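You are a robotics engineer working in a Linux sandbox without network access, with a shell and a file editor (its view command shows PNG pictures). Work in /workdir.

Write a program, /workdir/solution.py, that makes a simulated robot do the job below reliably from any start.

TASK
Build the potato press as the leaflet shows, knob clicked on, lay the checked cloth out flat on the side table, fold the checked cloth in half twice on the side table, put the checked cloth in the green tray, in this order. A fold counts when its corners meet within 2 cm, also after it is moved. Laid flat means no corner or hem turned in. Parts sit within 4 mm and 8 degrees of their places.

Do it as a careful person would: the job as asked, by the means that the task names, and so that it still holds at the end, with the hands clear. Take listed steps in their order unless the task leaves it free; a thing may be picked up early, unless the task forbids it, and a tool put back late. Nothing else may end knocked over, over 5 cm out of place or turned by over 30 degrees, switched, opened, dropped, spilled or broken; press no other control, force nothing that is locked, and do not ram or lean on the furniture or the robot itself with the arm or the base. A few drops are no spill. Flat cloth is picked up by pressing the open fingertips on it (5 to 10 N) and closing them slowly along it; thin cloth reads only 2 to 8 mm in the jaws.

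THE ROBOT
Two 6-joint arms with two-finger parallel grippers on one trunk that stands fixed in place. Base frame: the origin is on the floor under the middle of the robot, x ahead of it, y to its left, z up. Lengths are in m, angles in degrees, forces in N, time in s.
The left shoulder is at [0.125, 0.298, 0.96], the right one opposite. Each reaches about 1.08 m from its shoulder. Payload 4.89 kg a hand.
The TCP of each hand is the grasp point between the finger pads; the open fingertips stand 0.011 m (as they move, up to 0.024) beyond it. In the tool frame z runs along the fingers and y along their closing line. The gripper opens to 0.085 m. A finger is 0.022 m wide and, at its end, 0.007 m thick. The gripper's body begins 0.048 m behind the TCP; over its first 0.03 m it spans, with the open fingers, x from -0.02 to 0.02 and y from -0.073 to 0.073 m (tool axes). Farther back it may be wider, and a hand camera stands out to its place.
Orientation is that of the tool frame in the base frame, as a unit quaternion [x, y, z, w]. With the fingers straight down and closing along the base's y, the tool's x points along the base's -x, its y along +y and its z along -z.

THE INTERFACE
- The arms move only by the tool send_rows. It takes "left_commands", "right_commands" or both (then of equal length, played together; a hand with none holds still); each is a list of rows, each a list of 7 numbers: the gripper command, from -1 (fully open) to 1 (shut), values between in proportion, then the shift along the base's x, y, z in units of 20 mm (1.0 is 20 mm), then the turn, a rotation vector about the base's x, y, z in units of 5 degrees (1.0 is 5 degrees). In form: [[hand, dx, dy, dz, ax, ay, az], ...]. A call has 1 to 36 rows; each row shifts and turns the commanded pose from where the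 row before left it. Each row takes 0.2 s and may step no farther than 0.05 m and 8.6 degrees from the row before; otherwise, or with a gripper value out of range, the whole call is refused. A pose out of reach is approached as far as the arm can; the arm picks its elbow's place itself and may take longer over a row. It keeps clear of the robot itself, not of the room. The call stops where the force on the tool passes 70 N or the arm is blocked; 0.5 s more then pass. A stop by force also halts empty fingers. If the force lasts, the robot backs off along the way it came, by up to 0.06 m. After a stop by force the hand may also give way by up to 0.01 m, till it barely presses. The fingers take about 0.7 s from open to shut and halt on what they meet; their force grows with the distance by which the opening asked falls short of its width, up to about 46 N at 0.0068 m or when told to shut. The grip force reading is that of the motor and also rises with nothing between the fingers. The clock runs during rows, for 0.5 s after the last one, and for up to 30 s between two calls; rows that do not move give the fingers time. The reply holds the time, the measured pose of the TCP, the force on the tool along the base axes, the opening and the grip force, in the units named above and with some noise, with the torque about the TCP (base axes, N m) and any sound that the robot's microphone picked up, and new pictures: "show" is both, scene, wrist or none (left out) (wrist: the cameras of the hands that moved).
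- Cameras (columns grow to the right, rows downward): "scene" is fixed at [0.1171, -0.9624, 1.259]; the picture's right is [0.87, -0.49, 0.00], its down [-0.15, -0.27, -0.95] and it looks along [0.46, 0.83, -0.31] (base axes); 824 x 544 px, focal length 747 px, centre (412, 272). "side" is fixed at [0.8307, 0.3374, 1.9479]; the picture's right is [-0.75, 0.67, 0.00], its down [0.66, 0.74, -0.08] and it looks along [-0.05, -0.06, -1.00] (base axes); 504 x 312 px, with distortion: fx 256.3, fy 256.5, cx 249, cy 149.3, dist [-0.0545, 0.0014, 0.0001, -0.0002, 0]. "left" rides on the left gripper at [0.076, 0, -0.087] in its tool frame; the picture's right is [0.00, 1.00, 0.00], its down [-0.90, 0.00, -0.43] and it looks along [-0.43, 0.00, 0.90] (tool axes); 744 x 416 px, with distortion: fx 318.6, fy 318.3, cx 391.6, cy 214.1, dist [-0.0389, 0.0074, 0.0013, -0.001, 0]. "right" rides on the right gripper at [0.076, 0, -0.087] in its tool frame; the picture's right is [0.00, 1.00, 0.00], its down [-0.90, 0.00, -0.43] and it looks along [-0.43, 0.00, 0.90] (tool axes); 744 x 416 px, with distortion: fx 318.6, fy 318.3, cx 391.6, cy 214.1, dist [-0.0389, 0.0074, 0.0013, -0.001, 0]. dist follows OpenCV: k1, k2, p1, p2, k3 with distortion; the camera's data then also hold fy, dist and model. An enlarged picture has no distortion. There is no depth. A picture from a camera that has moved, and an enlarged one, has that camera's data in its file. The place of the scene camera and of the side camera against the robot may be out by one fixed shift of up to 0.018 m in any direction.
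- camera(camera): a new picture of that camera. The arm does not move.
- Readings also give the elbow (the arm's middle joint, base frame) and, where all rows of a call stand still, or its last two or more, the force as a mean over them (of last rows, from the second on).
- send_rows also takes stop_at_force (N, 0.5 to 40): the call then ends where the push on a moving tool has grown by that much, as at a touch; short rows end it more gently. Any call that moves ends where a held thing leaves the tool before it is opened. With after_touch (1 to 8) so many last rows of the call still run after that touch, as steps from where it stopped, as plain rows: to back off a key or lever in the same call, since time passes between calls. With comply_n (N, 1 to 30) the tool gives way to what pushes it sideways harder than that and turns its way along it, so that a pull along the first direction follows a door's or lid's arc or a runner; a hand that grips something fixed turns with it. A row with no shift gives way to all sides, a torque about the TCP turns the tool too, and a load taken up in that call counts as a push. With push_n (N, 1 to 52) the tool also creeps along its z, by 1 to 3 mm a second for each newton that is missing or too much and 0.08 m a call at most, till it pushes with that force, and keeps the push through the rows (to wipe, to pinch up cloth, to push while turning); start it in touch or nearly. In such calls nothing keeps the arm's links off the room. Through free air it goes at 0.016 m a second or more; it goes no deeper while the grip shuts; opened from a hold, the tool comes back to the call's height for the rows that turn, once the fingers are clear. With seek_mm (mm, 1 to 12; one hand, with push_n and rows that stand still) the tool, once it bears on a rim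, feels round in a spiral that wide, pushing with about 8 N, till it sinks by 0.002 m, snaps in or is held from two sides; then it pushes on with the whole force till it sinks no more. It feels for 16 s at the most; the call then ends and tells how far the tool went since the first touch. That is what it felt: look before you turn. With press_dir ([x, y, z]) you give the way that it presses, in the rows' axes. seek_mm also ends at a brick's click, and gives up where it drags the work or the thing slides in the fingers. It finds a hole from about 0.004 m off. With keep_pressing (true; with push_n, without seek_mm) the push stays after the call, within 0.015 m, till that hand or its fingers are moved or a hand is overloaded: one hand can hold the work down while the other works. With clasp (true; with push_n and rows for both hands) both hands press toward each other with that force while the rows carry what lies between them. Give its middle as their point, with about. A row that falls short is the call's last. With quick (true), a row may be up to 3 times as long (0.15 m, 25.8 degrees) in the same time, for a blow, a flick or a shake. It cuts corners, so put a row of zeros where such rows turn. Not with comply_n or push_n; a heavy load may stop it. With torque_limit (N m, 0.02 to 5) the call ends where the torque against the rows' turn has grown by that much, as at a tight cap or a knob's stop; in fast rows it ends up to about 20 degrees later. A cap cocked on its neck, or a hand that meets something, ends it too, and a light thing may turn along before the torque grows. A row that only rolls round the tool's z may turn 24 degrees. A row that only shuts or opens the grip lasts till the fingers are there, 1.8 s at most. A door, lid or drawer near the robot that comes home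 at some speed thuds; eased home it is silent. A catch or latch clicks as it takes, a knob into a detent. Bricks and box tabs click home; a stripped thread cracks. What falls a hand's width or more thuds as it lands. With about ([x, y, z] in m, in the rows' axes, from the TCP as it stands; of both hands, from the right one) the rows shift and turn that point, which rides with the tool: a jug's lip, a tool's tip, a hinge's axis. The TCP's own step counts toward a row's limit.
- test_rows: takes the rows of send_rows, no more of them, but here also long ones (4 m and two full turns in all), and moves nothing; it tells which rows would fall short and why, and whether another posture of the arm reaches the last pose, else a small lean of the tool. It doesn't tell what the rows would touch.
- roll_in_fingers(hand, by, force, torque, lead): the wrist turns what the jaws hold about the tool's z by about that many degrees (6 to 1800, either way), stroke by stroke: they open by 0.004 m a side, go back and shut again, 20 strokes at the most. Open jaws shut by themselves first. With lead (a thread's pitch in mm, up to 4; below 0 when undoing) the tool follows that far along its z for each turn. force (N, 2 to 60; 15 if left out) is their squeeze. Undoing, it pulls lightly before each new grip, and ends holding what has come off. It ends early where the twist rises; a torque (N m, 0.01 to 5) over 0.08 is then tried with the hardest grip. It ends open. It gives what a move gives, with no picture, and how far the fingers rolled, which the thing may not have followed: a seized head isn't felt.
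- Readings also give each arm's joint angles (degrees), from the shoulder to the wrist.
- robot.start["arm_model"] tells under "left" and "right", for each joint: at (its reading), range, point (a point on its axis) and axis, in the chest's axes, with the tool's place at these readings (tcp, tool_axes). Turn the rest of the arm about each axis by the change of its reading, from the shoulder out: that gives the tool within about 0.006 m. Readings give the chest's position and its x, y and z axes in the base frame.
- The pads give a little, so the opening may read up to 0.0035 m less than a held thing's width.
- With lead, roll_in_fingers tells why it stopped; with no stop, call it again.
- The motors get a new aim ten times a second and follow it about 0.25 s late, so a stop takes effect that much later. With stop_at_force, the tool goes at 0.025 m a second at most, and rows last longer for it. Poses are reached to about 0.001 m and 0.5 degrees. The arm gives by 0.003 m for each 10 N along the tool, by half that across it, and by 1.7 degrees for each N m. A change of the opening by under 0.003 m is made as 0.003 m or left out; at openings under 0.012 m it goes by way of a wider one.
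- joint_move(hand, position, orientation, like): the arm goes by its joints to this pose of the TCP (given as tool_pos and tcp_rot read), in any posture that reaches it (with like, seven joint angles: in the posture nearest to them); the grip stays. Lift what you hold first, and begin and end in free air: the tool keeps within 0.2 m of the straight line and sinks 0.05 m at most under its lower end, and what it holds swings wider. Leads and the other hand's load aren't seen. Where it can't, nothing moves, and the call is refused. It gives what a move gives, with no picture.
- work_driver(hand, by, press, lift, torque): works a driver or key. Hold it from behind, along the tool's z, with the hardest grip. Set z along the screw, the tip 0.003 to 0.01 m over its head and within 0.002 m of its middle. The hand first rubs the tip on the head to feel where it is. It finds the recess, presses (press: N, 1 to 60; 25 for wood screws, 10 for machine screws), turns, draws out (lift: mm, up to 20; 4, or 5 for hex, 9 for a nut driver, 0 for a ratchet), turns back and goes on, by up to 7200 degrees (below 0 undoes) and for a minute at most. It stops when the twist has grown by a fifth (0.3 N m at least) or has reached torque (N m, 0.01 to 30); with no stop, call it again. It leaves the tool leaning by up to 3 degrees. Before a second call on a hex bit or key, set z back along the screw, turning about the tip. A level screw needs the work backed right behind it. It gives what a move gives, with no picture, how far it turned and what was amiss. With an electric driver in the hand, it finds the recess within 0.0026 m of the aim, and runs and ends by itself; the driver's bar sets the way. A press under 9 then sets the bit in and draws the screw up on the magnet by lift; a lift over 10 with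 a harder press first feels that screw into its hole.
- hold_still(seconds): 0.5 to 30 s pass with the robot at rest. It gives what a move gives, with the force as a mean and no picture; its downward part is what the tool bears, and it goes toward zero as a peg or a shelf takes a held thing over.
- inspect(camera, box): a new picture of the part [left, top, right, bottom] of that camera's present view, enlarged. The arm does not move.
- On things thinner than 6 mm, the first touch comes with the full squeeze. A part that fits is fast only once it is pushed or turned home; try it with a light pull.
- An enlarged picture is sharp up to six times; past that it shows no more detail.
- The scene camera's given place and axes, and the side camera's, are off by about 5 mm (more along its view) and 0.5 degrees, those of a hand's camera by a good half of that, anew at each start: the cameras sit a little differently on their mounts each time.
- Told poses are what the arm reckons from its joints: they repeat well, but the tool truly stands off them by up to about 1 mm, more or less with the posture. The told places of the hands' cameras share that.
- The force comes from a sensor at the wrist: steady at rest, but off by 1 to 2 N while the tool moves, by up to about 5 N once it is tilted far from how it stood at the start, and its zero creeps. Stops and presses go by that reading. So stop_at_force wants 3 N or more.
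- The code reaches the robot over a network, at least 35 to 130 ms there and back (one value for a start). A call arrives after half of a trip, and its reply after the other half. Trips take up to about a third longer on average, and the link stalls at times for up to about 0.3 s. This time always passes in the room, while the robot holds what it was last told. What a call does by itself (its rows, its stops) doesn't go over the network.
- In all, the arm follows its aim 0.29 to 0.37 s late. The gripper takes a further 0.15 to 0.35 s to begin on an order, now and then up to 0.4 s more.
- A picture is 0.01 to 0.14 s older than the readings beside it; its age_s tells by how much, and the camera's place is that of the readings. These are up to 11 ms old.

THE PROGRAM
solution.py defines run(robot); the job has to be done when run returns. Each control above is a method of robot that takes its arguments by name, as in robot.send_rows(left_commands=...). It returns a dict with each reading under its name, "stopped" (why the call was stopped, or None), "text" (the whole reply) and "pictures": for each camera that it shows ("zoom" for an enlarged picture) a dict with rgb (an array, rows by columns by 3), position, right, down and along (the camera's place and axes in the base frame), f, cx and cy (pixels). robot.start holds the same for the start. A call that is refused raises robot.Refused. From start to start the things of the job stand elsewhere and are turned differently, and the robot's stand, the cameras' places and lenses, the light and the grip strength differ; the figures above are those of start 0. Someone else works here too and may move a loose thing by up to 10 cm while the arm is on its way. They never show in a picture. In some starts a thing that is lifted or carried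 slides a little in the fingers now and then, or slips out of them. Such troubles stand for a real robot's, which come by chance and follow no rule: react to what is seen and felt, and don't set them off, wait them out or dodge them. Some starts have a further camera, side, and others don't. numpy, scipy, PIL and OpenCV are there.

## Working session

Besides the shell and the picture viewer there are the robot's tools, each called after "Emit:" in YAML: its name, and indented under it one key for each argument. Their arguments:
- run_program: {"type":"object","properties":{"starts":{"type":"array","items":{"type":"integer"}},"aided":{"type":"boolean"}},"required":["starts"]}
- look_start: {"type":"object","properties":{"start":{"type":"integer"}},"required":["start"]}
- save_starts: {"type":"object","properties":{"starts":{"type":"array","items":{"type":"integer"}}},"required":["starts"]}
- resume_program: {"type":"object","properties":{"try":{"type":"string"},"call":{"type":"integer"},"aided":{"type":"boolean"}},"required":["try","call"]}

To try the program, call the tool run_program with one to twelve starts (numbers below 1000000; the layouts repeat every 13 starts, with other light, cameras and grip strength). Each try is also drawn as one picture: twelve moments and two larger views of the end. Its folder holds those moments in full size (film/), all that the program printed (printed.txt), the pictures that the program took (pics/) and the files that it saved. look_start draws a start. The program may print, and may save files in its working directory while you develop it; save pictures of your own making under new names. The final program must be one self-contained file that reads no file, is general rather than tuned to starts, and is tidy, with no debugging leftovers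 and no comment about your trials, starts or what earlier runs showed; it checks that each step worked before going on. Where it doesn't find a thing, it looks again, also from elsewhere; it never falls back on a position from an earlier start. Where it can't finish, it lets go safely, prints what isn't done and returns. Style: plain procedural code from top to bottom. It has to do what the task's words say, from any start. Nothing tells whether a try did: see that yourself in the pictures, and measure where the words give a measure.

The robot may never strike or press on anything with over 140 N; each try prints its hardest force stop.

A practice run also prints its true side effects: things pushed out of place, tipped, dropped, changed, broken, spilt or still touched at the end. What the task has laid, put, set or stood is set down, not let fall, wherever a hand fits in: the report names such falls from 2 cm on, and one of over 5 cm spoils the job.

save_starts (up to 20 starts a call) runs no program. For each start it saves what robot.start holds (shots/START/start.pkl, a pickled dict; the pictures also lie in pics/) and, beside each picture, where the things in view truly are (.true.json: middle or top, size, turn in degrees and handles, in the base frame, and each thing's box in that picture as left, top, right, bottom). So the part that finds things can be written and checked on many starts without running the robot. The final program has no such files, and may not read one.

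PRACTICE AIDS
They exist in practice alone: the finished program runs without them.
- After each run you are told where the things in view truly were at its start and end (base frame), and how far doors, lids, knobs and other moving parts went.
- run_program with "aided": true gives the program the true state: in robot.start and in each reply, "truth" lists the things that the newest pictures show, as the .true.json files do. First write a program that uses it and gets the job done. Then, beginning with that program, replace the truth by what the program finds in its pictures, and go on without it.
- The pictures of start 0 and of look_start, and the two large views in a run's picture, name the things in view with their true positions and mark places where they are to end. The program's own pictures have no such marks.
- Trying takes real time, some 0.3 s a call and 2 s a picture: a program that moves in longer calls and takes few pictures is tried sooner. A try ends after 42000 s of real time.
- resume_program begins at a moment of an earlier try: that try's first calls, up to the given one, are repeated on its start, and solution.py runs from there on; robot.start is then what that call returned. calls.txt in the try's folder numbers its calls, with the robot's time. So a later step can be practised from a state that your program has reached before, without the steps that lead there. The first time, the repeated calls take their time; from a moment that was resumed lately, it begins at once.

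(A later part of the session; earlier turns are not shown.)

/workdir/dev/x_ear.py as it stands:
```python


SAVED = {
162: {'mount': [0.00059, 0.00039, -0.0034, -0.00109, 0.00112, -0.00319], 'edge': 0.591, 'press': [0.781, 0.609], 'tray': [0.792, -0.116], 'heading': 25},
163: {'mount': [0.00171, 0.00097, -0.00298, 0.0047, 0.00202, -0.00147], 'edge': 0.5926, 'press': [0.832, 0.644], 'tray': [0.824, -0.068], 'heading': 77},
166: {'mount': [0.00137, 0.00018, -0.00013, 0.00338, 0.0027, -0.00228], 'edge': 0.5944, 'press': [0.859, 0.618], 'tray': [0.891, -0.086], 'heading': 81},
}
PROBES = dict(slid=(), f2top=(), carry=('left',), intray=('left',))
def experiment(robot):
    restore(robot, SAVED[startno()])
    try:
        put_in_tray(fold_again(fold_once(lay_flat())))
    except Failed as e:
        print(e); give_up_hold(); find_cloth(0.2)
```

Emit:
resume_program:
  try: "036_start162"
  call: 281
  aided: true

```text
start 162: the program ran to its end; ended at 653 s after 78 calls; force stops 0; side effects: none; picture: runs/037_start162/film.png
truly, at the start (base frame, m): press beaker middle [0.797, 0.457, 0.777], turned -80.0 degrees; press sieve middle [0.877, 0.641, 0.775], turned -85.0 degrees; press plunger middle [0.697, 0.701, 0.789], turned 137.0 degrees; guide lid middle [0.657, 0.551, 0.751], turned -46.0 degrees; press knob middle [0.67, 0.332, 0.755], turned -8.0 degrees; checked cloth middle [0.827, 0.215, 0.76], its own corners [[0.733, 0.242, 0.746], [0.798, 0.165, 0.741], [0.935, 0.163, 0.741], [0.826, 0.347, 0.741]], 27% lying open; side table top [0.895, 0.25, 0.74], turned -90.0 degrees; cloth tray top [0.792, -0.116, 0.744], turned -65.0 degrees; green tray middle [0.792, -0.116, 0.752], turned -65.0 degrees
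truly, at the end (base frame, m): press beaker middle [0.781, 0.609, 0.777], turned -83.0 degrees; press sieve middle [0.781, 0.609, 0.805], turned -122.0 degrees; press plunger middle [0.782, 0.608, 0.822], turned 110.0 degrees; guide lid middle [0.782, 0.608, 0.845], turned -88.0 degrees; press knob middle [0.782, 0.608, 0.873], turned -45.0 degrees; checked cloth middle [0.796, -0.109, 0.748], its own corners [[0.687, -0.07, 0.745], [0.688, -0.072, 0.746], [0.691, -0.072, 0.749], [0.7, -0.068, 0.761]], 27% lying open; side table top [0.895, 0.25, 0.74], turned -90.0 degrees; cloth tray top [0.792, -0.116, 0.744], turned -65.0 degrees; green tray middle [0.792, -0.116, 0.752], turned -65.0 degrees
truly, parts that move: door lever turns from 0 (shut) to 40 (open) degrees: -0 at the start, -0 to -0 on the way, -0 at the end
```

```bash
cd /workdir; grep -E "CLOTH|corner_heights|corner_gaps|FAIL|VALUE|CRASH|clamp/|loosen|put_in_tray" runs/037_start162/log.txt | cut -c1-190; ls runs/037_start162/*.pkl | xargs -n1 basename | tr '\n' ' '
```

```text
CLOTH findcloth-layflatZ 1.0 [[962,405,4],[969,68,1],[632,62,1],[629,393,11]]
OK corner_gaps [] [0.002, 0.0047, 0.0004, 0.0023]
  505.3 #6 corner_heights/lay_flat/experiment 7 l [731,483,1130] F[0,0,0] w85.2  
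OK corner_heights [] [0.0024, 0.0077, 0.0018, 0.0023]
CLOTH findcloth-foldonceZ 0.5 [[946,241,3],[947,236,2],[609,238,2],[614,237,16]]
CLOTH slid 0.5 [[946,241,3],[947,236,2],[609,238,2],[614,237,16]]
  566.2 #33 clamp/clamp_folded/fold_again 14 l [610,226,730] F[2,2,1] w64.0 r [609,115,730] F[1,-1,0] w64.8  
  567.6 #34 clamp/clamp_folded/fold_again 3 l [608,227,758] F[3,1,0] w64.0 r [609,115,759] F[1,-2,-1] w64.8  
  569.5 #35 clamp/clamp_folded/fold_again 2 l [603,227,757] F[3,1,1] w46.0 r [601,115,756] F[1,-2,-1] w45.6  
  570.8 #36 clamp/clamp_folded/fold_again 3 l [595,227,750] F[3,1,1] w28.0 r [595,115,750] F[2,-1,0] w27.6  
  572.6 #37 clamp/clamp_folded/fold_again 2 l [592,227,744] F[2,1,1] w13.2 r [592,114,744] F[1,-1,0] w12.8  
  573.9 #38 set_fingers/clamp/clamp_folded 1 l [592,227,744] F[3,1,1] w2.4 r [592,114,744] F[1,-1,0] w2.4  
VALUE f2top [621,2]
CLOTH f2top 0.29 [[623,242,1],[623,238,3],[797,236,148],[798,236,146]]
  589.1 #44 loosen/fold_again/experiment 3 l [647,227,756] F[2,1,0] w14.4 r [646,115,756] F[2,-2,-1] w14.4  
CLOTH findcloth-foldagainZ 0.25 [[623,241,1],[623,238,3],[626,237,6],[634,236,17]]
  603.5 #52 search/find_tray/put_in_tray 6 l [740,-1,1130] F[0,0,0] w85.2  
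  606.7 #54 clamp_folded/put_in_tray/experiment 12 l [701,242,941] F[0,0,1] w85.2  
  618.4 #59 slide/clamp_folded/put_in_tray 4 l [639,211,745] F[2,0,5] w0.0 r [639,100,743] F[2,0,5] w0.0  
  619.5 #60 slide/clamp_folded/put_in_tray 2 l [638,211,782] F[0,0,0] w0.0 r [638,100,779] F[0,0,0] w0.0  
CLOTH slid 0.25 [[623,241,1],[623,238,3],[626,237,6],[634,236,17]]
  623.1 #61 clamp/clamp_folded/put_in_tray 14 l [606,226,730] F[2,2,0] w64.0 r [606,114,730] F[1,-2,-1] w64.4  
  624.4 #62 clamp/clamp_folded/put_in_tray 3 l [605,226,759] F[2,2,0] w64.0 r [605,115,759] F[1,-2,-1] w64.4  
  626.2 #63 clamp/clamp_folded/put_in_tray 2 l [598,226,757] F[2,1,0] w46.0 r [598,114,756] F[1,-2,0] w46.4  
  628.2 #64 clamp/clamp_folded/put_in_tray 2 l [591,226,750] F[2,2,0] w28.0 r [591,114,750] F[2,-2,-1] w28.4  
  630.0 #65 clamp/clamp_folded/put_in_tray 2 l [588,226,743] F[2,2,0] w13.2 r [587,114,744] F[2,-2,0] w13.6  
  631.7 #66 set_fingers/clamp/clamp_folded 1 l [588,226,746] F[4,2,7] w4.4 r [588,114,746] F[4,-2,4] w4.4  
  636.4 #67 put_in_tray/experiment 15 l [873,0,926] F[3,2,1] w4.0 r [919,-102,928] F[2,-1,-1] w4.0  
CLOTH carry 0.08 [[856,7,193],[856,4,195],[859,5,194],[862,7,193]]
  639.8 #69 put_in_tray/experiment 13 l [714,-73,758] F[3,2,4] w4.0 r [760,-174,757] F[3,0,2] w4.0  
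CLOTH intray 0.25 [[700,-65,29],[701,-67,30],[703,-67,28],[705,-65,26]]
  642.1 #71 loosen/put_in_tray/experiment 3 l [713,-72,762] F[2,1,0] w16.0 r [760,-174,760] F[2,0,-1] w16.0  
  643.6 #72 put_in_tray/experiment 4 l [660,-96,831] F[2,2,0] w16.0 r [708,-198,829] F[2,-1,-1] w16.0  
  646.6 #73 put_in_tray/experiment 11 l [631,-46,905] F[0,0,0] w16.0 r [678,-248,905] F[0,1,0] w16.0  
  648.5 #74 park/find_cloth/put_in_tray 6 r [550,-300,990] F[0,0,0] w85.2  
  650.7 #75 search/find_cloth/put_in_tray 7 l [711,-103,1130] F[1,1,0] w85.2  
  652.6 #77 find_cloth/put_in_tray/experiment 4 l [724,-111,990] F[0,0,1] w85.2  
CLOTH findcloth-putintrayZ 0.27 [[687,-70,5],[688,-72,6],[691,-72,9],[700,-68,21]]
OK put_in_tray [] 
p001_restore-experiment.pkl p002_findcloth-layflat.pkl p003_findcloth-layflatZ.pkl p004_cornerheights-layflatZ.pkl p005_findcloth-foldonce.pkl p006_findcloth-foldonceZ.pkl p007_foldagain-experiment.pkl p008_findcloth-foldagain.pkl p009_findcloth-foldagainZ.pkl p010_findtray-putintray.pkl p011_carryl.pkl p012_intrayl.pkl p013_findcloth-putintray.pkl p014_findcloth-putintrayZ.pkl 
```

```bash
cd /workdir && cat dev/build.sh && wc -l src/*.py
```

```text
#!/bin/bash
# build.sh            -> final ; build.sh dev [extra.py] -> with logging proxy
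cd /workdir
if [ "$1" = dev ]; then cat src/*.py dev/wrap.py $2 > solution.py; else cat src/*.py | grep -v '^ *probe(' > solution.py; fi
python -m py_compile solution.py && rm -rf __pycache__ && wc -l solution.py
   97 src/10_head.py
  152 src/20_vision.py
  118 src/25_flat_vision.py
  171 src/30_arms.py
  284 src/40_press.py
  435 src/50_cloth.py
   44 src/60_run.py
 1301 total
```

```bash
cd /workdir && cat src/50_cloth.py
```

```text
# ---------------------------------------------------------------- the cloth

def note_tray(middle, angle):
    """Note the tray's middle, the heading of its sides, and the y that its leftmost part has."""
    state["tray"], state["tray heading"] = middle, angle
    state["tray side"] = middle[1] + (TRAY / 2 - 0.015) * np.abs(along(angle)).sum() + 0.015


def find_tray():
    park("right")
    note_tray(*search("green tray", tray_in, ((0.74, 0.0), (0.7, -0.1), (0.8, 0.1)) + LOOKOUTS))


def near_tray(place, margin):
    offsets = along(state["tray heading"] + np.array([0, 90])) @ (place - state["tray"])
    return np.linalg.norm(np.maximum(np.abs(offsets) - TRAY / 2, 0)) < margin


def look_at_cloth(middle, half):
    cloth = cloth_in(look(middle, TABLE, half), middle[1])
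    if cloth["area"] < 0.01:
        raise Failed("the cloth is not where it was")
    return cloth


def find_cloth(y):
    """Look for the cloth, first about this y, then closely from straight above it."""
    def recognise(picture):
        cloth, tray = cloth_in(picture, picture["position"][1]), tray_in(picture)
        if tray and distance(tray[0], state["tray"]) > 0.015:
            note_tray(*tray)
        return cloth["hem"] if cloth["area"] > 0.01 else None

    park("right")
    hem = search("cloth", recognise, ((state["edge"] + 0.12, y),) + LOOKOUTS)
    middle, size = (hem.min(0) + hem.max(0)) / 2, np.ptp(hem, axis=0).max()
    point = np.array([hem[:, 0].min() + 0.09, middle[1], TABLE + max(0.25, 1.45 * size - 0.111)])
    while spare_reach("left", point, FINGERS_DOWN) < 0.012:
        point[0] -= 0.01
    move({"left": [(point, FINGERS_DOWN)]})
    return look_at_cloth(middle, size / 2 + 0.05)


def corner_heights(cloth, corners):
    """How far the corners of the cloth just found stand up, from how they shift when seen from farther left."""
    aside, depth = 0.25, tip("left")[2] + 0.111 - TABLE
    move({"left": shifted("left", [0.02, aside, 0])})
    other = look_at_cloth(cloth["middle"], 0.27)
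    hems = cloth["hem"], other["hem"] + cloth["middle"] - other["middle"]
    apart = np.linalg.norm(hems[0][:, None] - hems[1], axis=2)
    points, shifts = np.vstack(hems), np.append(apart.min(1), apart.min(0))
    return np.array([shifts[np.linalg.norm(points - corner, axis=1) < 0.04].max(initial=0) for corner in corners]) * depth / aside


def over_cloth(hand, place, height, yaw, give=None):
    """A pose over the cloth. Raised on the left side, the right hand leans so that the left arm passes it."""
    lean = np.interp(place[1], (0.15, 0.27), (0, 20)) * np.interp(height, (0.03, 0.1), (0, 1)) if hand == "right" else 0
    return pose(hand, place, TABLE + height, yaw, lean, 90, give)


def reach_over(spots, bite):
    """Bring the open fingertips close over the cloth. spots: place and yaw by hand."""
    paths = {}
    for hand, (place, yaw) in spots.items():
        outward = yaw if abs(wrap(yaw - heading(place - ARM_BASE[hand][:2]))) < 90 else yaw + 180
        heights = (0.12 if tip(hand)[2] > TABLE + 0.06 else 0.032, 0.032)
        paths[hand] = [over_cloth(hand, place, height, yaw, outward) for height in heights]
    move({hand: path[:1] for hand, path in paths.items()}, opening=bite)
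    move({hand: path[1:] for hand, path in paths.items()}, step=0.023)


def set_on_table(hands):
    move({hand: shifted(hand, [0, 0, TABLE + 0.005 - tip(hand)[2]]) for hand in hands}, step=0.005, stop_at_force=12)
    if any(tip(hand)[2] > TABLE + 0.018 for hand in hands):
        raise Failed("the fingers met something over the cloth")


def pinch(hands, bite):
    """Press the open fingertips on the cloth, shut them slowly along it, and lift what they have gathered."""
    set_on_table(hands)
    set_fingers(hands, [bite, bite, *np.arange(bite - 0.005, 0.0115, -0.005), 0, 0, 0], push_n=7, press_dir=[0, 0, -1])
    move({hand: shifted(hand, [0, 0, 0.02]) for hand in hands}, step=0.02)
    set_fingers(hands, [0.0])


def holds(hand, thinnest=0.0009, thickest=0.02):
    return thinnest < width(hand) < thickest


def check_cloth_held(hands, thinnest=0.0009, thickest=0.02):
    if not all(holds(hand, thinnest, thickest) for hand in hands):
        raise Failed("the cloth is not in the fingers as it should be")


def release(hands, opening=0.04):
    set_fingers(hands, [opening])
    move({hand: shifted(hand, [0, 0, 0.012], [0, 0, 0.03], [0, 0, 0.08]) for hand in hands})


def give_up_hold():
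    """Lay whatever the fingers still hold of the cloth on the table, and let go of it."""
    hands = [hand for hand in HANDS if state["opening"][hand] == 0]
    if not hands:
        return
    places = np.array([tip(hand) for hand in hands])
    if places[:, 2].max() > TABLE + 0.06 and any(holds(hand) for hand in hands):
        ahead, sideways = state["edge"] + 0.32 - places[:, 0].max(), state["tray side"] + 0.2 - places[:, 1].mean()
        try:
            move({hand: [over_cloth(hand, tip(hand)[:2] + shift, height, yaw_of(hand))
                         for shift, height in (((ahead / 2, sideways), 0.13), ((ahead, sideways), 0.02))] for hand in hands})
        except Failed:
            pass
    release(hands)


def take_tip(hand, place, inward, yaw):
    """Pinch a tip of the crumpled cloth; after a miss, farther in and with a wider bite."""
    for inset, bite in ((0.016, 0.04), (0.028, 0.055), (0.042, 0.055)):
        reach_over({hand: (place + inset * inward, yaw)}, bite)
        pinch([hand], bite)
        if holds(hand):
            return
    check_cloth_held([hand])


def draw(cloth, place, goal):
    """Pinch a tip of the cloth and draw it along the table."""
    inward = unit(cloth["middle"] - place)
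    take_tip("left", place, inward, wrap(heading(inward) + 90, 180))
    move({"left": [pose("left", goal + tip("left")[:2] - place, TABLE + 0.008, yaw_of("left"))]}, step=0.02)
    release(["left"])


def draw_near(cloth):
    """Draw the cloth's right tip toward the robot."""
    draw(cloth, outmost_tip(cloth, -135), np.array([state["edge"] + 0.1, state["tray side"] + 0.07]))


def fetch_from_tray(cloth):
    """Pinch the cloth where it is nearest to the tray's middle, and lay it on the table."""
    places = np.vstack([cloth["middle"], cloth["hem"] + 0.2 * (cloth["middle"] - cloth["hem"])])
    place = places[np.argmin(np.linalg.norm(places - state["tray"], axis=1))]
    park("left")
    take_tip("right", place, unit(state["tray"] + 0.001 - place), 45)
    move({"right": [over_cloth("right", place, 0.3, 45)]})
    give_up_hold()


def take_tips(cloth):
    """Pinch the tips that stick out of the crumpled cloth to the left and toward the robot.

    Gives the yaws at which they hang untwisted, or None if the cloth had first to be drawn to a better place.
    """
    left = outmost_tip(cloth, 100)
    right = outmost_tip(cloth, 157, away_from=left)
    if near_tray(left, 0.035):
        return fetch_from_tray(cloth)
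    if left[0] > state["edge"] + 0.35 and left[1] > state["tray side"] + 0.35:
        return draw_near(cloth)
    if distance(left, right) < 0.165 or near_tray(right, 0.035) or right[0] > state["edge"] + 0.28:
        goal = left + max(0.215 - distance(left, right), 0.05) * along(80 if left[0] < state["edge"] + 0.28 else 110)
        return draw(cloth, left, goal) if goal[1] < state["tray side"] + 0.45 else draw_near(cloth)
    inward, across = unit(cloth["middle"] - left), unit((cloth["middle"] - right) * [1, 0.5])
    yaw = wrap(heading(inward) + 90, 180)
    take_tip("left", left, inward, yaw)
    take_tip("right", right, across, (heading(across) + 35) / 2)
    return {"left": wrap(yaw - 70 - heading(inward)), "right": 50}


def slide(ways):
    """Press the shut fingertips on the cloth and slide it along. ways: places and yaws by hand, from the first on."""
    hands = list(ways)
    reach_over({hand: way[0] for hand, way in ways.items()}, 0.0)
    set_on_table(hands)
    press_down(hands, 6, 5)
    move({hand: [pose(hand, place, tip(hand)[2], yaw) for place, yaw in way[1:]] for hand, way in ways.items()},
         step=0.015, push_n=6, press_dir=[0, 0, -1])
    move({hand: shifted(hand, [0, 0, 0.04]) for hand in hands}, step=0.025)


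def draw_back(cloth):
    """Slide the cloth away from the table's edge, over which it hangs."""
    middle, hem = cloth["middle"], cloth["hem"]
    place = middle + [0.7 * (hem[np.abs(hem[:, 1] - middle[1]) < 0.01, 0].max() - middle[0]), 0]
    by = 0.035 + np.clip(CLOTH - np.ptp(hem[:, 0]), 0, 0.05)
    slide({"left": [(place, 0), (place + [min(by, state["edge"] + 0.37 - place[0]), 0], 0)]})


def turn_round(cloth, by):
    """Turn the cloth on the table by a quarter either way, with the fingertips near two opposite corners."""
    corners, goal = corners_of(cloth), np.array([state["edge"] + 0.2, state["tray side"] + 0.24])
    diagonal = corners[2] - corners[0] if by > 0 else corners[1] - corners[3]
    by += wrap(90 - heading(corners[1] - corners[0]), 90)
    ways = {hand: [] for hand in HANDS}
    for share in np.linspace(0, 1, 7):
        middle, bearing = cloth["middle"] + min(2 * share, 1) * (goal - cloth["middle"]), heading(diagonal) + share * by
        for hand in HANDS:
            ways[hand].append((middle + SIDE[hand] * 0.35 * np.linalg.norm(diagonal) * along(bearing), bearing - 90))
    move({"left": [pose("left", ways["left"][0][0], TABLE + 0.2, 0)]})
    slide(ways)


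def abreast(way, half, toe=0):
    """Poses of both hands side by side, toed in by an angle. way: their middle, height, lean and heading."""
    return {hand: [(np.append(middle + SIDE[hand] * half * along(toward + 90), TABLE + z),
                    leant(Rotation.from_euler("z", toward - 90 * SIDE[hand], degrees=True) * FINGERS_DOWN, lean, toward)
                    * Rotation.from_euler("y", -toe, degrees=True))
                   for middle, z, lean, toward in way] for hand in HANDS}


def clamp(y, half, toe=0):
    """Lift what overhangs the table's edge on the lower finger of each hand, and shut the upper finger on it."""
    lean = np.interp(y + half, (0.4, 0.45), (LEAN, LEAN - 6))  # the left wrist comes close to the shoulder there

    def lower_finger(opening, *way):
        """Poses at which the lower fingertip is at these places, from the edge."""
        drawn_back = np.interp(opening, (0.035, 0.05, OPEN), (0, 0.002, 0.013))
        middles = np.array(way) + drawn_back * along(lean - 90) + opening / 2 * along(lean)
        edge = state["edge"] - 0.011 * np.sin(np.radians(toe))
        return abreast([((edge + x, y), z, lean, 0) for x, z in middles], half, toe)

    move(lower_finger(0.064, (-0.03, 0.05), (-0.046, 0.015), (-0.046, -0.034), (-0.004, -0.034)), step=0.025, opening=0.064)
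    probe("clamp0")
    move(lower_finger(0.064, (-0.004, -0.005)), step=0.012)
    probe("clampA")
    for opening in (0.046, 0.028, 0.013):
        move(lower_finger(opening, (-0.003, -0.002)), step=0.005, opening=opening)
    set_fingers(HANDS, [0.0])
    probe("clamp1")


def loosen():
    """Open the leant fingers just enough to draw them off the cloth, the lower ones staying at their height."""
    opening = max(map(width, HANDS)) + 0.012
    move({hand: shifted(hand, *[[0, 0, 0.004]] * 3) for hand in HANDS}, opening=opening)


def take_corners(left, right):
    """Slide the near corners a little over the table's edge and clamp them there, which leaves no crease."""
    hem, half, y = heading(left - right), distance(left, right) / 2, state["tray side"] + 0.19
    first, last = (left + right) / 2 + 0.047 * along(hem - 90), np.array([state["edge"] + 0.047 - OVERHANG, y])
    ways = {hand: [] for hand in HANDS}
    for share in np.linspace(0, 1, 4):
        middle, bearing = first + share * (last - first), hem + share * (90 - hem)
        for hand in HANDS:
            ways[hand].append((middle + SIDE[hand] * (half - 0.04) * along(bearing), bearing - 90 + ACROSS[hand]))
    slide(ways)
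    clamp(y, half - 0.013)
    check_cloth_held(HANDS, 0.0004)
    return ACROSS


def side_by_side(y, half, way, yaws=ACROSS):
    """Poses of both hands on either side of a y. way: x beyond the table's edge, and height."""
    return {hand: [pose(hand, (state["edge"] + x, y + SIDE[hand] * half), TABLE + z, yaws[hand]) for x, z in way] for hand in HANDS}


def hang_up(y, half, yaws=ACROSS):
    """Lift the cloth till it hangs free before the table."""
    lift = {hand: [over_cloth(hand, tip(hand)[:2] - [0.02, 0], 0.16, yaws[hand])] for hand in HANDS}
    move({hand: lift[hand] + path for hand, path in side_by_side(y, half, ((0.025, 0.34), (-0.055, 0.32)), yaws).items()})
    check_cloth_held(HANDS, 0.0004)


def spread(yaws):
    """Hang the cloth before the table, stretch it, draw it up over the edge and let its corners fall flat."""
    half = np.clip(distance(tip("left"), tip("right")) / 2 - 0.01, 0.095, 0.145 if yaws == ACROSS else 0.13)
    y = state["tray side"] + 0.03 + CLOTH / 2
    hang_up(y, half, yaws)
    taut = move({hand: shifted(hand, [0, SIDE[hand] * (0.16 - half), 0]) for hand in HANDS}, step=0.005, stop_at_force=4)
    check_cloth_held(HANDS, 0.0004)
    half = (tip("left")[1] - tip("right")[1]) / 2 - 0.001 * taut
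    y = min(y, state["tray side"] + 0.075 + half)
    end = 0.305 if half > 0.14 else 0.315
    move(side_by_side(y, half, ((-0.045, 0.11), (0.045, 0.065), (end - 0.05, 0.065), (end, 0.06)), yaws))
    check_cloth_held(HANDS, 0.0004)
    creeping = [(end + 0.005 * row, 0.06 - 0.001 * row) for row in range(1, 7)]
    move(side_by_side(y, half, creeping + [(end + 0.045, 0.06), (end + 0.045, 0.1)], yaws), opening=0.02)


def lies_square(cloth, corners):
    """Whether the cloth shows its whole size, and lies where it can be folded."""
    return (cloth["area"] > 0.955 * CLOTH ** 2 and np.abs(sides_of(corners) - CLOTH - 0.002).max() < 0.014
            and abs(corners[0, 0] - corners[1, 0]) < 0.06
            and corners[:, 0].min() > state["edge"] - 0.002 and 0.008 < corners[:2, 0].mean() - state["edge"] < 0.06
            and corners[:, 1].min() < state["tray side"] + 0.08 and not near_tray((corners[0] + corners[3]) / 2, 0.005))


def lay_flat():
    """Spread the cloth out till nothing is turned in. Gives its corners.

    Each round by the near corners turns the cloth over, and drags a flap or an ear at the far hem open.
    One that lies elsewhere is first brought there by turning the cloth on the table.
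    """
    trouble, allowed = "the cloth does not come flat", RAISED
    rounds = in_vain = misses = 0
    for _ in range(ROUNDS):
        try:
            make_room()
            cloth = find_cloth(state["tray side"] + 0.19)
            share, corners, hem = cloth["area"] / CLOTH ** 2, corners_of(cloth), near_hem(cloth)
            ears = corner_gaps(cloth, corners) > EAR
            if rounds and lies_square(cloth, corners) and not ears.any():
                ears = corner_heights(cloth, corners) > allowed
                if not ears.any():
                    return corners
                allowed, in_vain = allowed + 0.002, min(in_vain, 1)
            wide, long = (sides_of(corners) > CLOTH - 0.014).reshape(2, 2).all(0)
            if misses % 3 == 2:
                draw_near(cloth)
            elif (cloth["hem"][:, 0] < state["edge"] + 0.002).sum() > 60:
                draw_back(cloth)
            elif in_vain and wide and long and ears[:2].any():
                in_vain = 0
                turn_round(cloth, 90 if ears[0] else -90)
            elif share > 0.68 and in_vain >= (1 if long and not wide else 3):
                in_vain, quarter = 0, -90 if rounds % 2 else 90
                turn_round(cloth, quarter)
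                if wide and not long:
                    turn_round(find_cloth(state["tray side"] + 0.24), quarter)
            elif share < 0.42 or in_vain >= 3 or hem is None:
                rounds = in_vain = 0
                if yaws := take_tips(cloth):
                    spread(yaws)
            else:
                in_vain += 1
                spread(take_corners(*hem))
                rounds += 1
            misses = 0
        except Failed as reason:
            trouble, misses = reason, misses + 1
            give_up_hold()
    raise Failed(trouble)


def fold_once(corners):
    """Lift the cloth by the middles of its near and far hems and lay it down doubled. Gives the strip's corners."""
    near, far = corners[:2].mean(0), corners[2:].mean(0)
    inward = unit(far - near)
    move({"left": [pose("left", far, TABLE + 0.2, 0)]})
    reach_over({"left": (far - 0.016 * inward, heading(corners[2] - corners[3]) - 90),
                "right": (near + 0.015 * inward, heading(corners[1] - corners[0]) - 90)}, 0.05)
    pinch(HANDS, 0.05)
    check_cloth_held(HANDS, thickest=0.0045)
    side, half = state["tray side"], distance(tip("left"), tip("right")) / 2
    move({hand: [over_cloth(hand, tip(hand)[:2], 0.08, yaw_of(hand))] for hand in HANDS}, step=0.03)
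    way = ((0.21, 0.18), (0.31, 0.18), (0.32, 0.155), (0.27, 0.125), (0.22, 0.08), (0.16, 0.035), (0.11, 0.015), (0.06, 0.008))
    move({hand: [over_cloth(hand, (state["edge"] + 0.015 + CLOTH / 2 + SIDE[hand] * half, side + y), z, 0) for y, z in way]
          for hand in HANDS}, step=0.03)
    check_cloth_held(HANDS)
    release(HANDS)

    cloth = find_cloth(side + 0.12)
    corners = corners_of(cloth)
    if np.abs(sides_of(corners) - [0.17, 0.337, 0.17, 0.337]).max() > 0.014:
        raise Failed("the corners of the first fold do not meet")
    return corners


def clamp_folded(corners, toe=0):
    """Slide the folded cloth a little over the table's edge and clamp it there. Gives the y between the hands.

    The left hand takes the open corner; the right one keeps a little short of the fold, which is bulky.
    """
    edge, near, half = state["edge"], corners[:2].mean(0), FOLDED_HOLD
    move({"left": [pose("left", near + [0.08, half + 0.03], TABLE + 0.2, -90)]})
    slide({hand: [(np.array([x + 0.07, near[1] + SIDE[hand] * half]), ACROSS[hand]) for x in (near[0], edge - OVERHANG)] for hand in HANDS})
    probe("slid")
    y = corners[1, 1] - 0.015 - half
    clamp(y, half, toe)
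    check_cloth_held(HANDS, 0.0012)
    return y


def fold_again(corners):
    """Take the strip by its near end, draw it up over the edge and lay that end back on the other.

    Gives the corners of the folded cloth.
    """
    edge, half, y = state["edge"], FOLDED_HOLD, state["tray side"] + 0.14
    clamp_folded(corners)
    bite = (tip("left")[0] + tip("right")[0]) / 2 - edge + OVERHANG
    hang_up(y, half)
    probe("f2hang")
    end = sides_of(corners)[1::2].mean() - bite + 0.01
    move(side_by_side(y, half, ((-0.045, 0.11), (0.045, 0.06), (end - 0.06, 0.05), (end, 0.05))))
    probe("f2drawn")
    move(side_by_side(y, half, ((0.297, 0.09), (0.257, 0.12), (0.207, 0.13))), step=0.025)

    picture, inside = look(), np.array([edge + 0.085, y + half - 0.04])
    lower_end = hem_from(picture, inside, 180)[0]
    aside = 1.15 * (hem_from(picture, inside, 90)[1] - y - half - 0.017)
    probe("f2top", lower_end, aside)
    back = np.array([lower_end + bite + 0.002, y + aside])
    toward = 1.5 * heading((CLOTH, -aside))
    way = ((0.08, 0.11, 30), (0.035, 0.07, 50), (0.008, 0.03, LEAN), (0.0, 0.012, LEAN))
    move(abreast([(back + x * along(toward), z, lean, toward) for x, z, lean in way], half), step=0.02)
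    check_cloth_held(HANDS, 0.0012)
    probe("f2laid")
    loosen()
    move(abreast([(back - [0.028, 0], 0.025, LEAN, 0)], half + 0.012), step=0.01)
    move(abreast([(back - [0.028, 0], 0.06, 55, 0), (back + [0.05, 0], 0.17, 10, 0)], half + 0.03), step=0.03)

    corners = corners_of(find_cloth(y))
    if np.abs(sides_of(corners) - 0.172).max() > 0.011:
        raise Failed("the corners of the second fold do not meet")
    return corners


def put_in_tray(corners):
    """Take the folded cloth by the side of its loose corners and draw it over the far rim into the tray."""
    half, toe = FOLDED_HOLD, 20
    find_tray()
    toward = wrap(state["tray heading"] - 10, 90) + 10
    tray = state["tray"] + 0.014 * along(toward + 90)
    y = clamp_folded(corners, toe)
    move(abreast([((state["edge"] + 0.02, y), 0.05, LEAN, 0), ((state["edge"] + 0.1, y), 0.19, 55, 0),
                  (tray + 0.125 * along(toward), 0.19, 58, toward)], half, toe))
    check_cloth_held(HANDS, 0.002)
    probe("carry")
    way = ((0.125, 0.148, 58), (0.08, 0.135, 55), (0.04, 0.11, 50), (0.005, 0.075, 46), (-0.02, 0.045, 43), (-0.04, 0.025, 41), (-0.05, 0.016, 40))
    move(abreast([(tray + ahead * along(toward), z, lean, toward) for ahead, z, lean in way], half, toe), step=0.025)
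    check_cloth_held(HANDS, 0.002)
    probe("intray")
    loosen()
    backward = np.append(-np.sin(np.radians(40)) * along(toward), np.cos(np.radians(40)))
    move({hand: shifted(hand, *np.outer([0.015, 0.035, 0.09], backward)) for hand in HANDS}, step=0.03)
    move({hand: [pose(hand, tip(hand)[:2] + [-0.03, 0.05 * SIDE[hand]], ABOVE_PRESS, -45 * SIDE[hand])] for hand in HANDS})

    cloth = find_cloth(tray[1])
    corners = corners_of(cloth)
    if not near_tray(cloth["middle"], 0.001) or np.abs(sides_of(corners) - 0.175).max() > 0.017:
        raise Failed("the cloth does not lie folded in the tray")
```

```bash
cd /workdir && cat src/10_head.py | head -70 && cat dev/x_ear.py dev/wrap.py
```

```text
"""Build the potato press, spread the checked cloth, fold it twice and lay it in the green tray.

Lengths are in metres and angles in degrees, in the base frame. Poses are poses of the fingertips.
"""
import cv2
import numpy as np
from scipy.optimize import least_squares
from scipy.spatial.transform import Rotation

HANDS = ("left", "right")
SIDE = {"left": 1, "right": -1}
ACROSS = {"left": -90, "right": 90}  # yaws at which the fingers shut along x, the cameras outward
ARM_BASE = {"left": np.array([0.06, 0.42, 0.96]), "right": np.array([0.06, -0.42, 0.96])}
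FINGERS_DOWN = Rotation.from_quat([0, 1, 0, 0])
TIP = 0.024            # how far the shut fingertips stand beyond the TCP
OPEN = 0.085           # widest opening of the fingers
TABLE = 0.74           # height of the side table
CLOTH = 0.333          # side of the cloth
EAR = 0.012            # a corner is turned up if the outline falls short of it by more
RAISED = 0.011         # or if it stands higher than this
OVERHANG = 0.023       # how far the cloth stands over the table's edge to be clamped
LEAN = 58              # how far the fingers lean from upright to clamp it
FOLDED_HOLD = 0.056    # half the distance between the hands on the folded cloth
TRAY = 0.225           # outer side of the tray
RIM = 0.025            # height of the tray's rim
FLOOR = TABLE + 0.004  # height of the tray's floor

# How the round things look from above. rings: (height, radius) of the circles that make the outline;
# patch: radii between which the colour is taken; colour: see colours(); edge: weights of red, green
# and blue under which the thing is brighter than what lies round it; least: the likeness it must have.
PALE, DARK, RED, BRIGHT = (-1, 0, 1), (-1, 0, 0), (1, -1, 0), (0, 1, 0)
LOOKS = {
    "beaker": dict(rings=[(0.075, 0.0427)], patch=(0, 0.038), colour=(0.42, 0.18, -0.2), edge=PALE, least=0.4),
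    "sieve": dict(rings=[(0.046, 0.047), (0.07, 0.0405)], patch=(0, 0.038), colour=(0.6, 0.22, -0.5), edge=PALE, least=0.36),
    "plunger": dict(rings=[(0.009, 0.036), (0.0, 0.036)], patch=(0.012, 0.031), colour=(0.55, 0.19, -1.2), edge=DARK, least=0.58),
    "lid": dict(rings=[(0.009, 0.043)], patch=(0.022, 0.04), colour=(0.62, 0.23, 0.45), edge=PALE, least=0.55),
    "knob": dict(rings=[(0.026, 0.02)], patch=(0, 0.015), colour=(-0.7, -0.9, -0.9), edge=RED, least=0.62),
    "filled sieve": dict(rings=[(0.046, 0.047), (0.07, 0.0405)], patch=(0, 0.038), colour=(0.46, 0.15, -1.75), edge=PALE, least=0.45),
    "upturned sieve": dict(rings=[(0.026, 0.047), (0.068, 0.0385)], edge=PALE),
    "upturned knob": dict(rings=[(0.03, 0.0055)], edge=DARK),  # its bore
    "pin": dict(rings=[(0.098, 0.005)], edge=BRIGHT),
}

# The parts in the leaflet's order. top, grip: heights of its top and of the fingertips on it; opening,
# width: of the fingers before and after they shut; rise: how much higher it sits in the press than on
# the table; onto: what the press looks like before, with the rise and the top of that.
PARTS = {
    "sieve": dict(top=0.07, grip=0.042, opening=0.085, width=0.0805, rise=0.03, onto=("beaker", 0.0, 0.075)),
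    "plunger": dict(top=0.098, grip=0.06, opening=0.04, width=0.0177, rise=0.033, onto=("sieve", 0.03, 0.1)),
    "lid": dict(top=0.022, grip=0.0115, opening=0.05, width=0.0347, rise=0.094, onto=("filled sieve", 0.03, 0.131)),
    "knob": dict(top=0.03, grip=0.008, opening=0.058, width=0.0397, rise=0.119, onto=("lid", 0.094, 0.131)),
}

# The parts that can fall on their side. axis, grip: heights of the axis and of the fingertips then; upturned: of the
# fingertips if it is upside down; turns: of the hand, from the part's top, at which it can be gripped; blocks: its
# shape from above, as (from, to, half width, weight) along the axis from the grip; least: the likeness it must have.
ON_SIDE = {
    "sieve": dict(axis=0.042, grip=0.022, upturned=0.042, turns=(180, 0), least=0.65,
                  blocks=((-0.017, 0.017, 0.038, 1.5), (0.017, 0.052, 0.041, 0.5))),
    "knob": dict(axis=0.018, grip=0.008, upturned=0.005, turns=(180, 0, 90, -90), least=0.85,
                 blocks=((-0.025, -0.008, 0.0135, 1), (-0.008, 0.009, 0.0195, 1))),
}
ABOVE_PRESS = TABLE + 0.165  # the fingertips pass over everything at this height
ATTEMPTS = 4                 # how often the cloth is spread and folded afresh at most
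ROUNDS = 24                  # how often the cloth is taken up at most to get it flat
STEPS = ("build the press", "lay the cloth flat", "fold it twice", "put it in the tray")
LOOKOUTS = ((0.73, 0.5), (0.76, 0.15), (0.84, 0.62), (0.76, -0.1), (0.9, 0.35))

state = {}



SAVED = {
162: {'mount': [0.00059, 0.00039, -0.0034, -0.00109, 0.00112, -0.00319], 'edge': 0.591, 'press': [0.781, 0.609], 'tray': [0.792, -0.116], 'heading': 25},
163: {'mount': [0.00171, 0.00097, -0.00298, 0.0047, 0.00202, -0.00147], 'edge': 0.5926, 'press': [0.832, 0.644], 'tray': [0.824, -0.068], 'heading': 77},
166: {'mount': [0.00137, 0.00018, -0.00013, 0.00338, 0.0027, -0.00228], 'edge': 0.5944, 'press': [0.859, 0.618], 'tray': [0.891, -0.086], 'heading': 81},
}
PROBES = dict(slid=(), f2top=(), carry=('left',), intray=('left',))
def experiment(robot):
    restore(robot, SAVED[startno()])
    try:
        put_in_tray(fold_again(fold_once(lay_flat())))
    except Failed as e:
        print(e); give_up_hold(); find_cloth(0.2)


# ================================================================ dev only: logging proxy
import pickle as _pk, sys as _sys, os as _os, traceback as _tb, functools as _ft, warnings as _w
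_D = dict(n=0, truth=None, depth=0, calls=0)
def log(*a):
    with open('log.txt', 'a') as f: f.write(' '.join(str(x) for x in a) + '\n')
def _r(v, k=1000): return str((np.array(v, float) * k).round().astype(int).tolist()).replace(' ', '')
def startno(): return int(_os.getcwd().split('start')[-1].split('_')[0])
def _true(name):
    for t in _D['truth'] or []:
        if t['name'] == name: return t
def _who():
    f = _sys._getframe(2); out = []
    while f and f.f_code.co_name != '_solution_run':
        if not f.f_code.co_name.startswith(('_', '<')): out.append(f.f_code.co_name)
        f = f.f_back
    return out
def _cloth(tag):
    t = _true('checked cloth')
    if t and 'own_corners' in t: log('CLOTH', tag, t.get('lies_open'), _r(np.array(t['own_corners']) - [0, 0, .74]))
class _Proxy:
    def __init__(s, r): s._r = r; s.start = r.start; s.Refused = r.Refused
    def __getattr__(s, k):
        fn = getattr(s._r, k)
        def _call(**kw):
            r = fn(**kw); who = _who(); _D['calls'] += 1
            if k in ('camera', 'inspect'):
                _D['truth'] = r.get('truth'); _D['n'] += 1
                p = list(r['pictures'].values())[0]
                tag = _D.pop('tag', None) or '-'.join([w for w in who if w not in ('look', 'look_over', 'look_at_cloth', 'search', 'run', 'call')][:2]).replace('_', '')+('Z' if k == 'inspect' else '')
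                _pk.dump(dict(p, truth=r.get('truth'), mount=state.get('mount'), edge=state.get('edge'), now={a: b for a, b in state['now'].items() if a not in ('pictures', 'truth', 'text')}), open(f"p{_D['n']:03d}_{tag}.pkl", 'wb'))
                log('  pic', _D['n'], tag, 'call', _D['calls'])
                if 'findcloth' in tag and k == 'inspect': _cloth(tag)
            elif k == 'send_rows':
                hs = [h for h in HANDS if h + '_commands' in kw]
                odd = [l[:150] for l in r['text'].split('\n') if 'reach' in l or 'short' in l or 'meet' in l or 'heard' in l or 'felt' in l]
                log('  %.1f #%d' % (r['clock'], _D['calls']), '/'.join([w for w in who if w not in ('send', 'move', 'run', 'call')][:3]), len(kw[hs[0] + '_commands']),
                    *['%s %s F%s w%.1f' % (h[0], _r(np.array(r[h + '_tool_pos']) + Rotation.from_quat(r[h + '_tcp_rot']).apply([0, 0, TIP])), _r(r[h + '_force'], 1), 1000 * r[h + '_grip_width']) for h in hs],
                    ('STOP ' + r['stopped'][:110]) if r['stopped'] else '', ('ODD ' + str(odd)) if odd else '')
            return r
        return _call
def _trace(name, show=lambda v: ''):
    fn = globals()[name]
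    @_ft.wraps(fn)
    def _w(*a, **k):
        try: v = fn(*a, **k)
        except Failed as e: log('FAIL', name, [x for x in a if isinstance(x, str)], e); raise
        log('OK', name, [x for x in a if isinstance(x, str)], show(v)); return v
    globals()[name] = _w
def _f(v): return np.round(v, 4).tolist() if v is not None else None
for _n in ('take', 'put_on', 'sits_in_press', 'aim_at_press', 'click', 'lies_square', 'corner_heights', 'corners_of', 'corner_gaps', 'sides_of', 'front_edge', 'outmost_tip'): _trace(_n, lambda v: _f(np.array(v, float)) if v is not None else '')
for _n in ('build_press', 'make_room', 'lay_flat', 'fold_once', 'fold_again', 'put_in_tray', 'take_tips', 'take_corners', 'turn_round', 'draw_back', 'clamp', 'draw', 'draw_near', 'stand_up', 'fetch_from_tray', 'undo_pinch', 'spread', 'pinch', 'give_up_hold', 'put_back'):
    if _n in globals(): _trace(_n)
_trace('outline', lambda v: (_f(v[0]), round(v[1], 2))); _trace('spot', lambda v: (_f(v[0]), round(v[1], 2)))
_trace('mount_error', lambda v: (_f(v[0]), round(v[1], 5))); _trace('tray_in', lambda v: v and (_f(v[0]), round(v[1], 1)))
_trace('cloth_in', lambda v: round(v['area'] / CLOTH ** 2, 3))
def probe(name, *values):
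    if values: log('VALUE', name, _r(values))
    for cam in PROBES.get(name, ()):
        _D['tag'] = name + cam[0]
        if cam == 'scene':
            if 'scene' not in _D: _D['scene'] = state['robot']._r.camera(camera='scene')['pictures']['scene']; _D['calls'] += 1
            c = _D['scene']; m = np.mean([tip(h) for h in HANDS if state['opening'][h] < 0.06] or [tip('right')], 0); m[2] = max(0.76, m[2] - 0.06); u = project(c, m[:2] + [0.04, 0], m[2]); s = 0.18 * c['f'] / ((m - c['position']) @ c['along'])
            b = np.clip([u - [s, .6 * s], u + [s, .6 * s]], 0, c['rgb'].shape[1::-1]).astype(int).ravel().tolist()
            if b[2] > b[0] + 20 and b[3] > b[1] + 20: state['robot'].inspect(camera='scene', box=b)
            else: state['robot'].camera(camera='scene')
        else: state['robot'].camera(camera=cam)
    if name in PROBES: _cloth(name)
PROBES = dict(arched=('left',), f2hang=('left',), clamp0=('left',), clamp1=('left',), carry=('scene',), intray=('left',))
def restore(robot, d):
    state.update({"robot": robot, "now": robot.start, "opening": {h: (OPEN if robot.start[h + '_grip_width'] > .02 else 0.0) for h in HANDS}, "axis": None, "ruled out": [], "taken from": None,
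                  "mount": np.array(d['mount']), "press": np.array(d['press']), "edge": d['edge']})
    state["camera"] = call("camera", camera="left")["pictures"]["left"], turn_of("left"), tcp("left")
    note_tray(np.array(d['tray']), d['heading']); state['one ridge'] = d.get('ridge', .0023)
_solution_run = run
def run(robot):
    try: (globals().get('experiment') or _solution_run)(_Proxy(robot))
    except Exception: log('CRASH', _tb.format_exc()); print('CRASH', _tb.format_exc()[-120:])
    log('END', state['now']['clock'])
```

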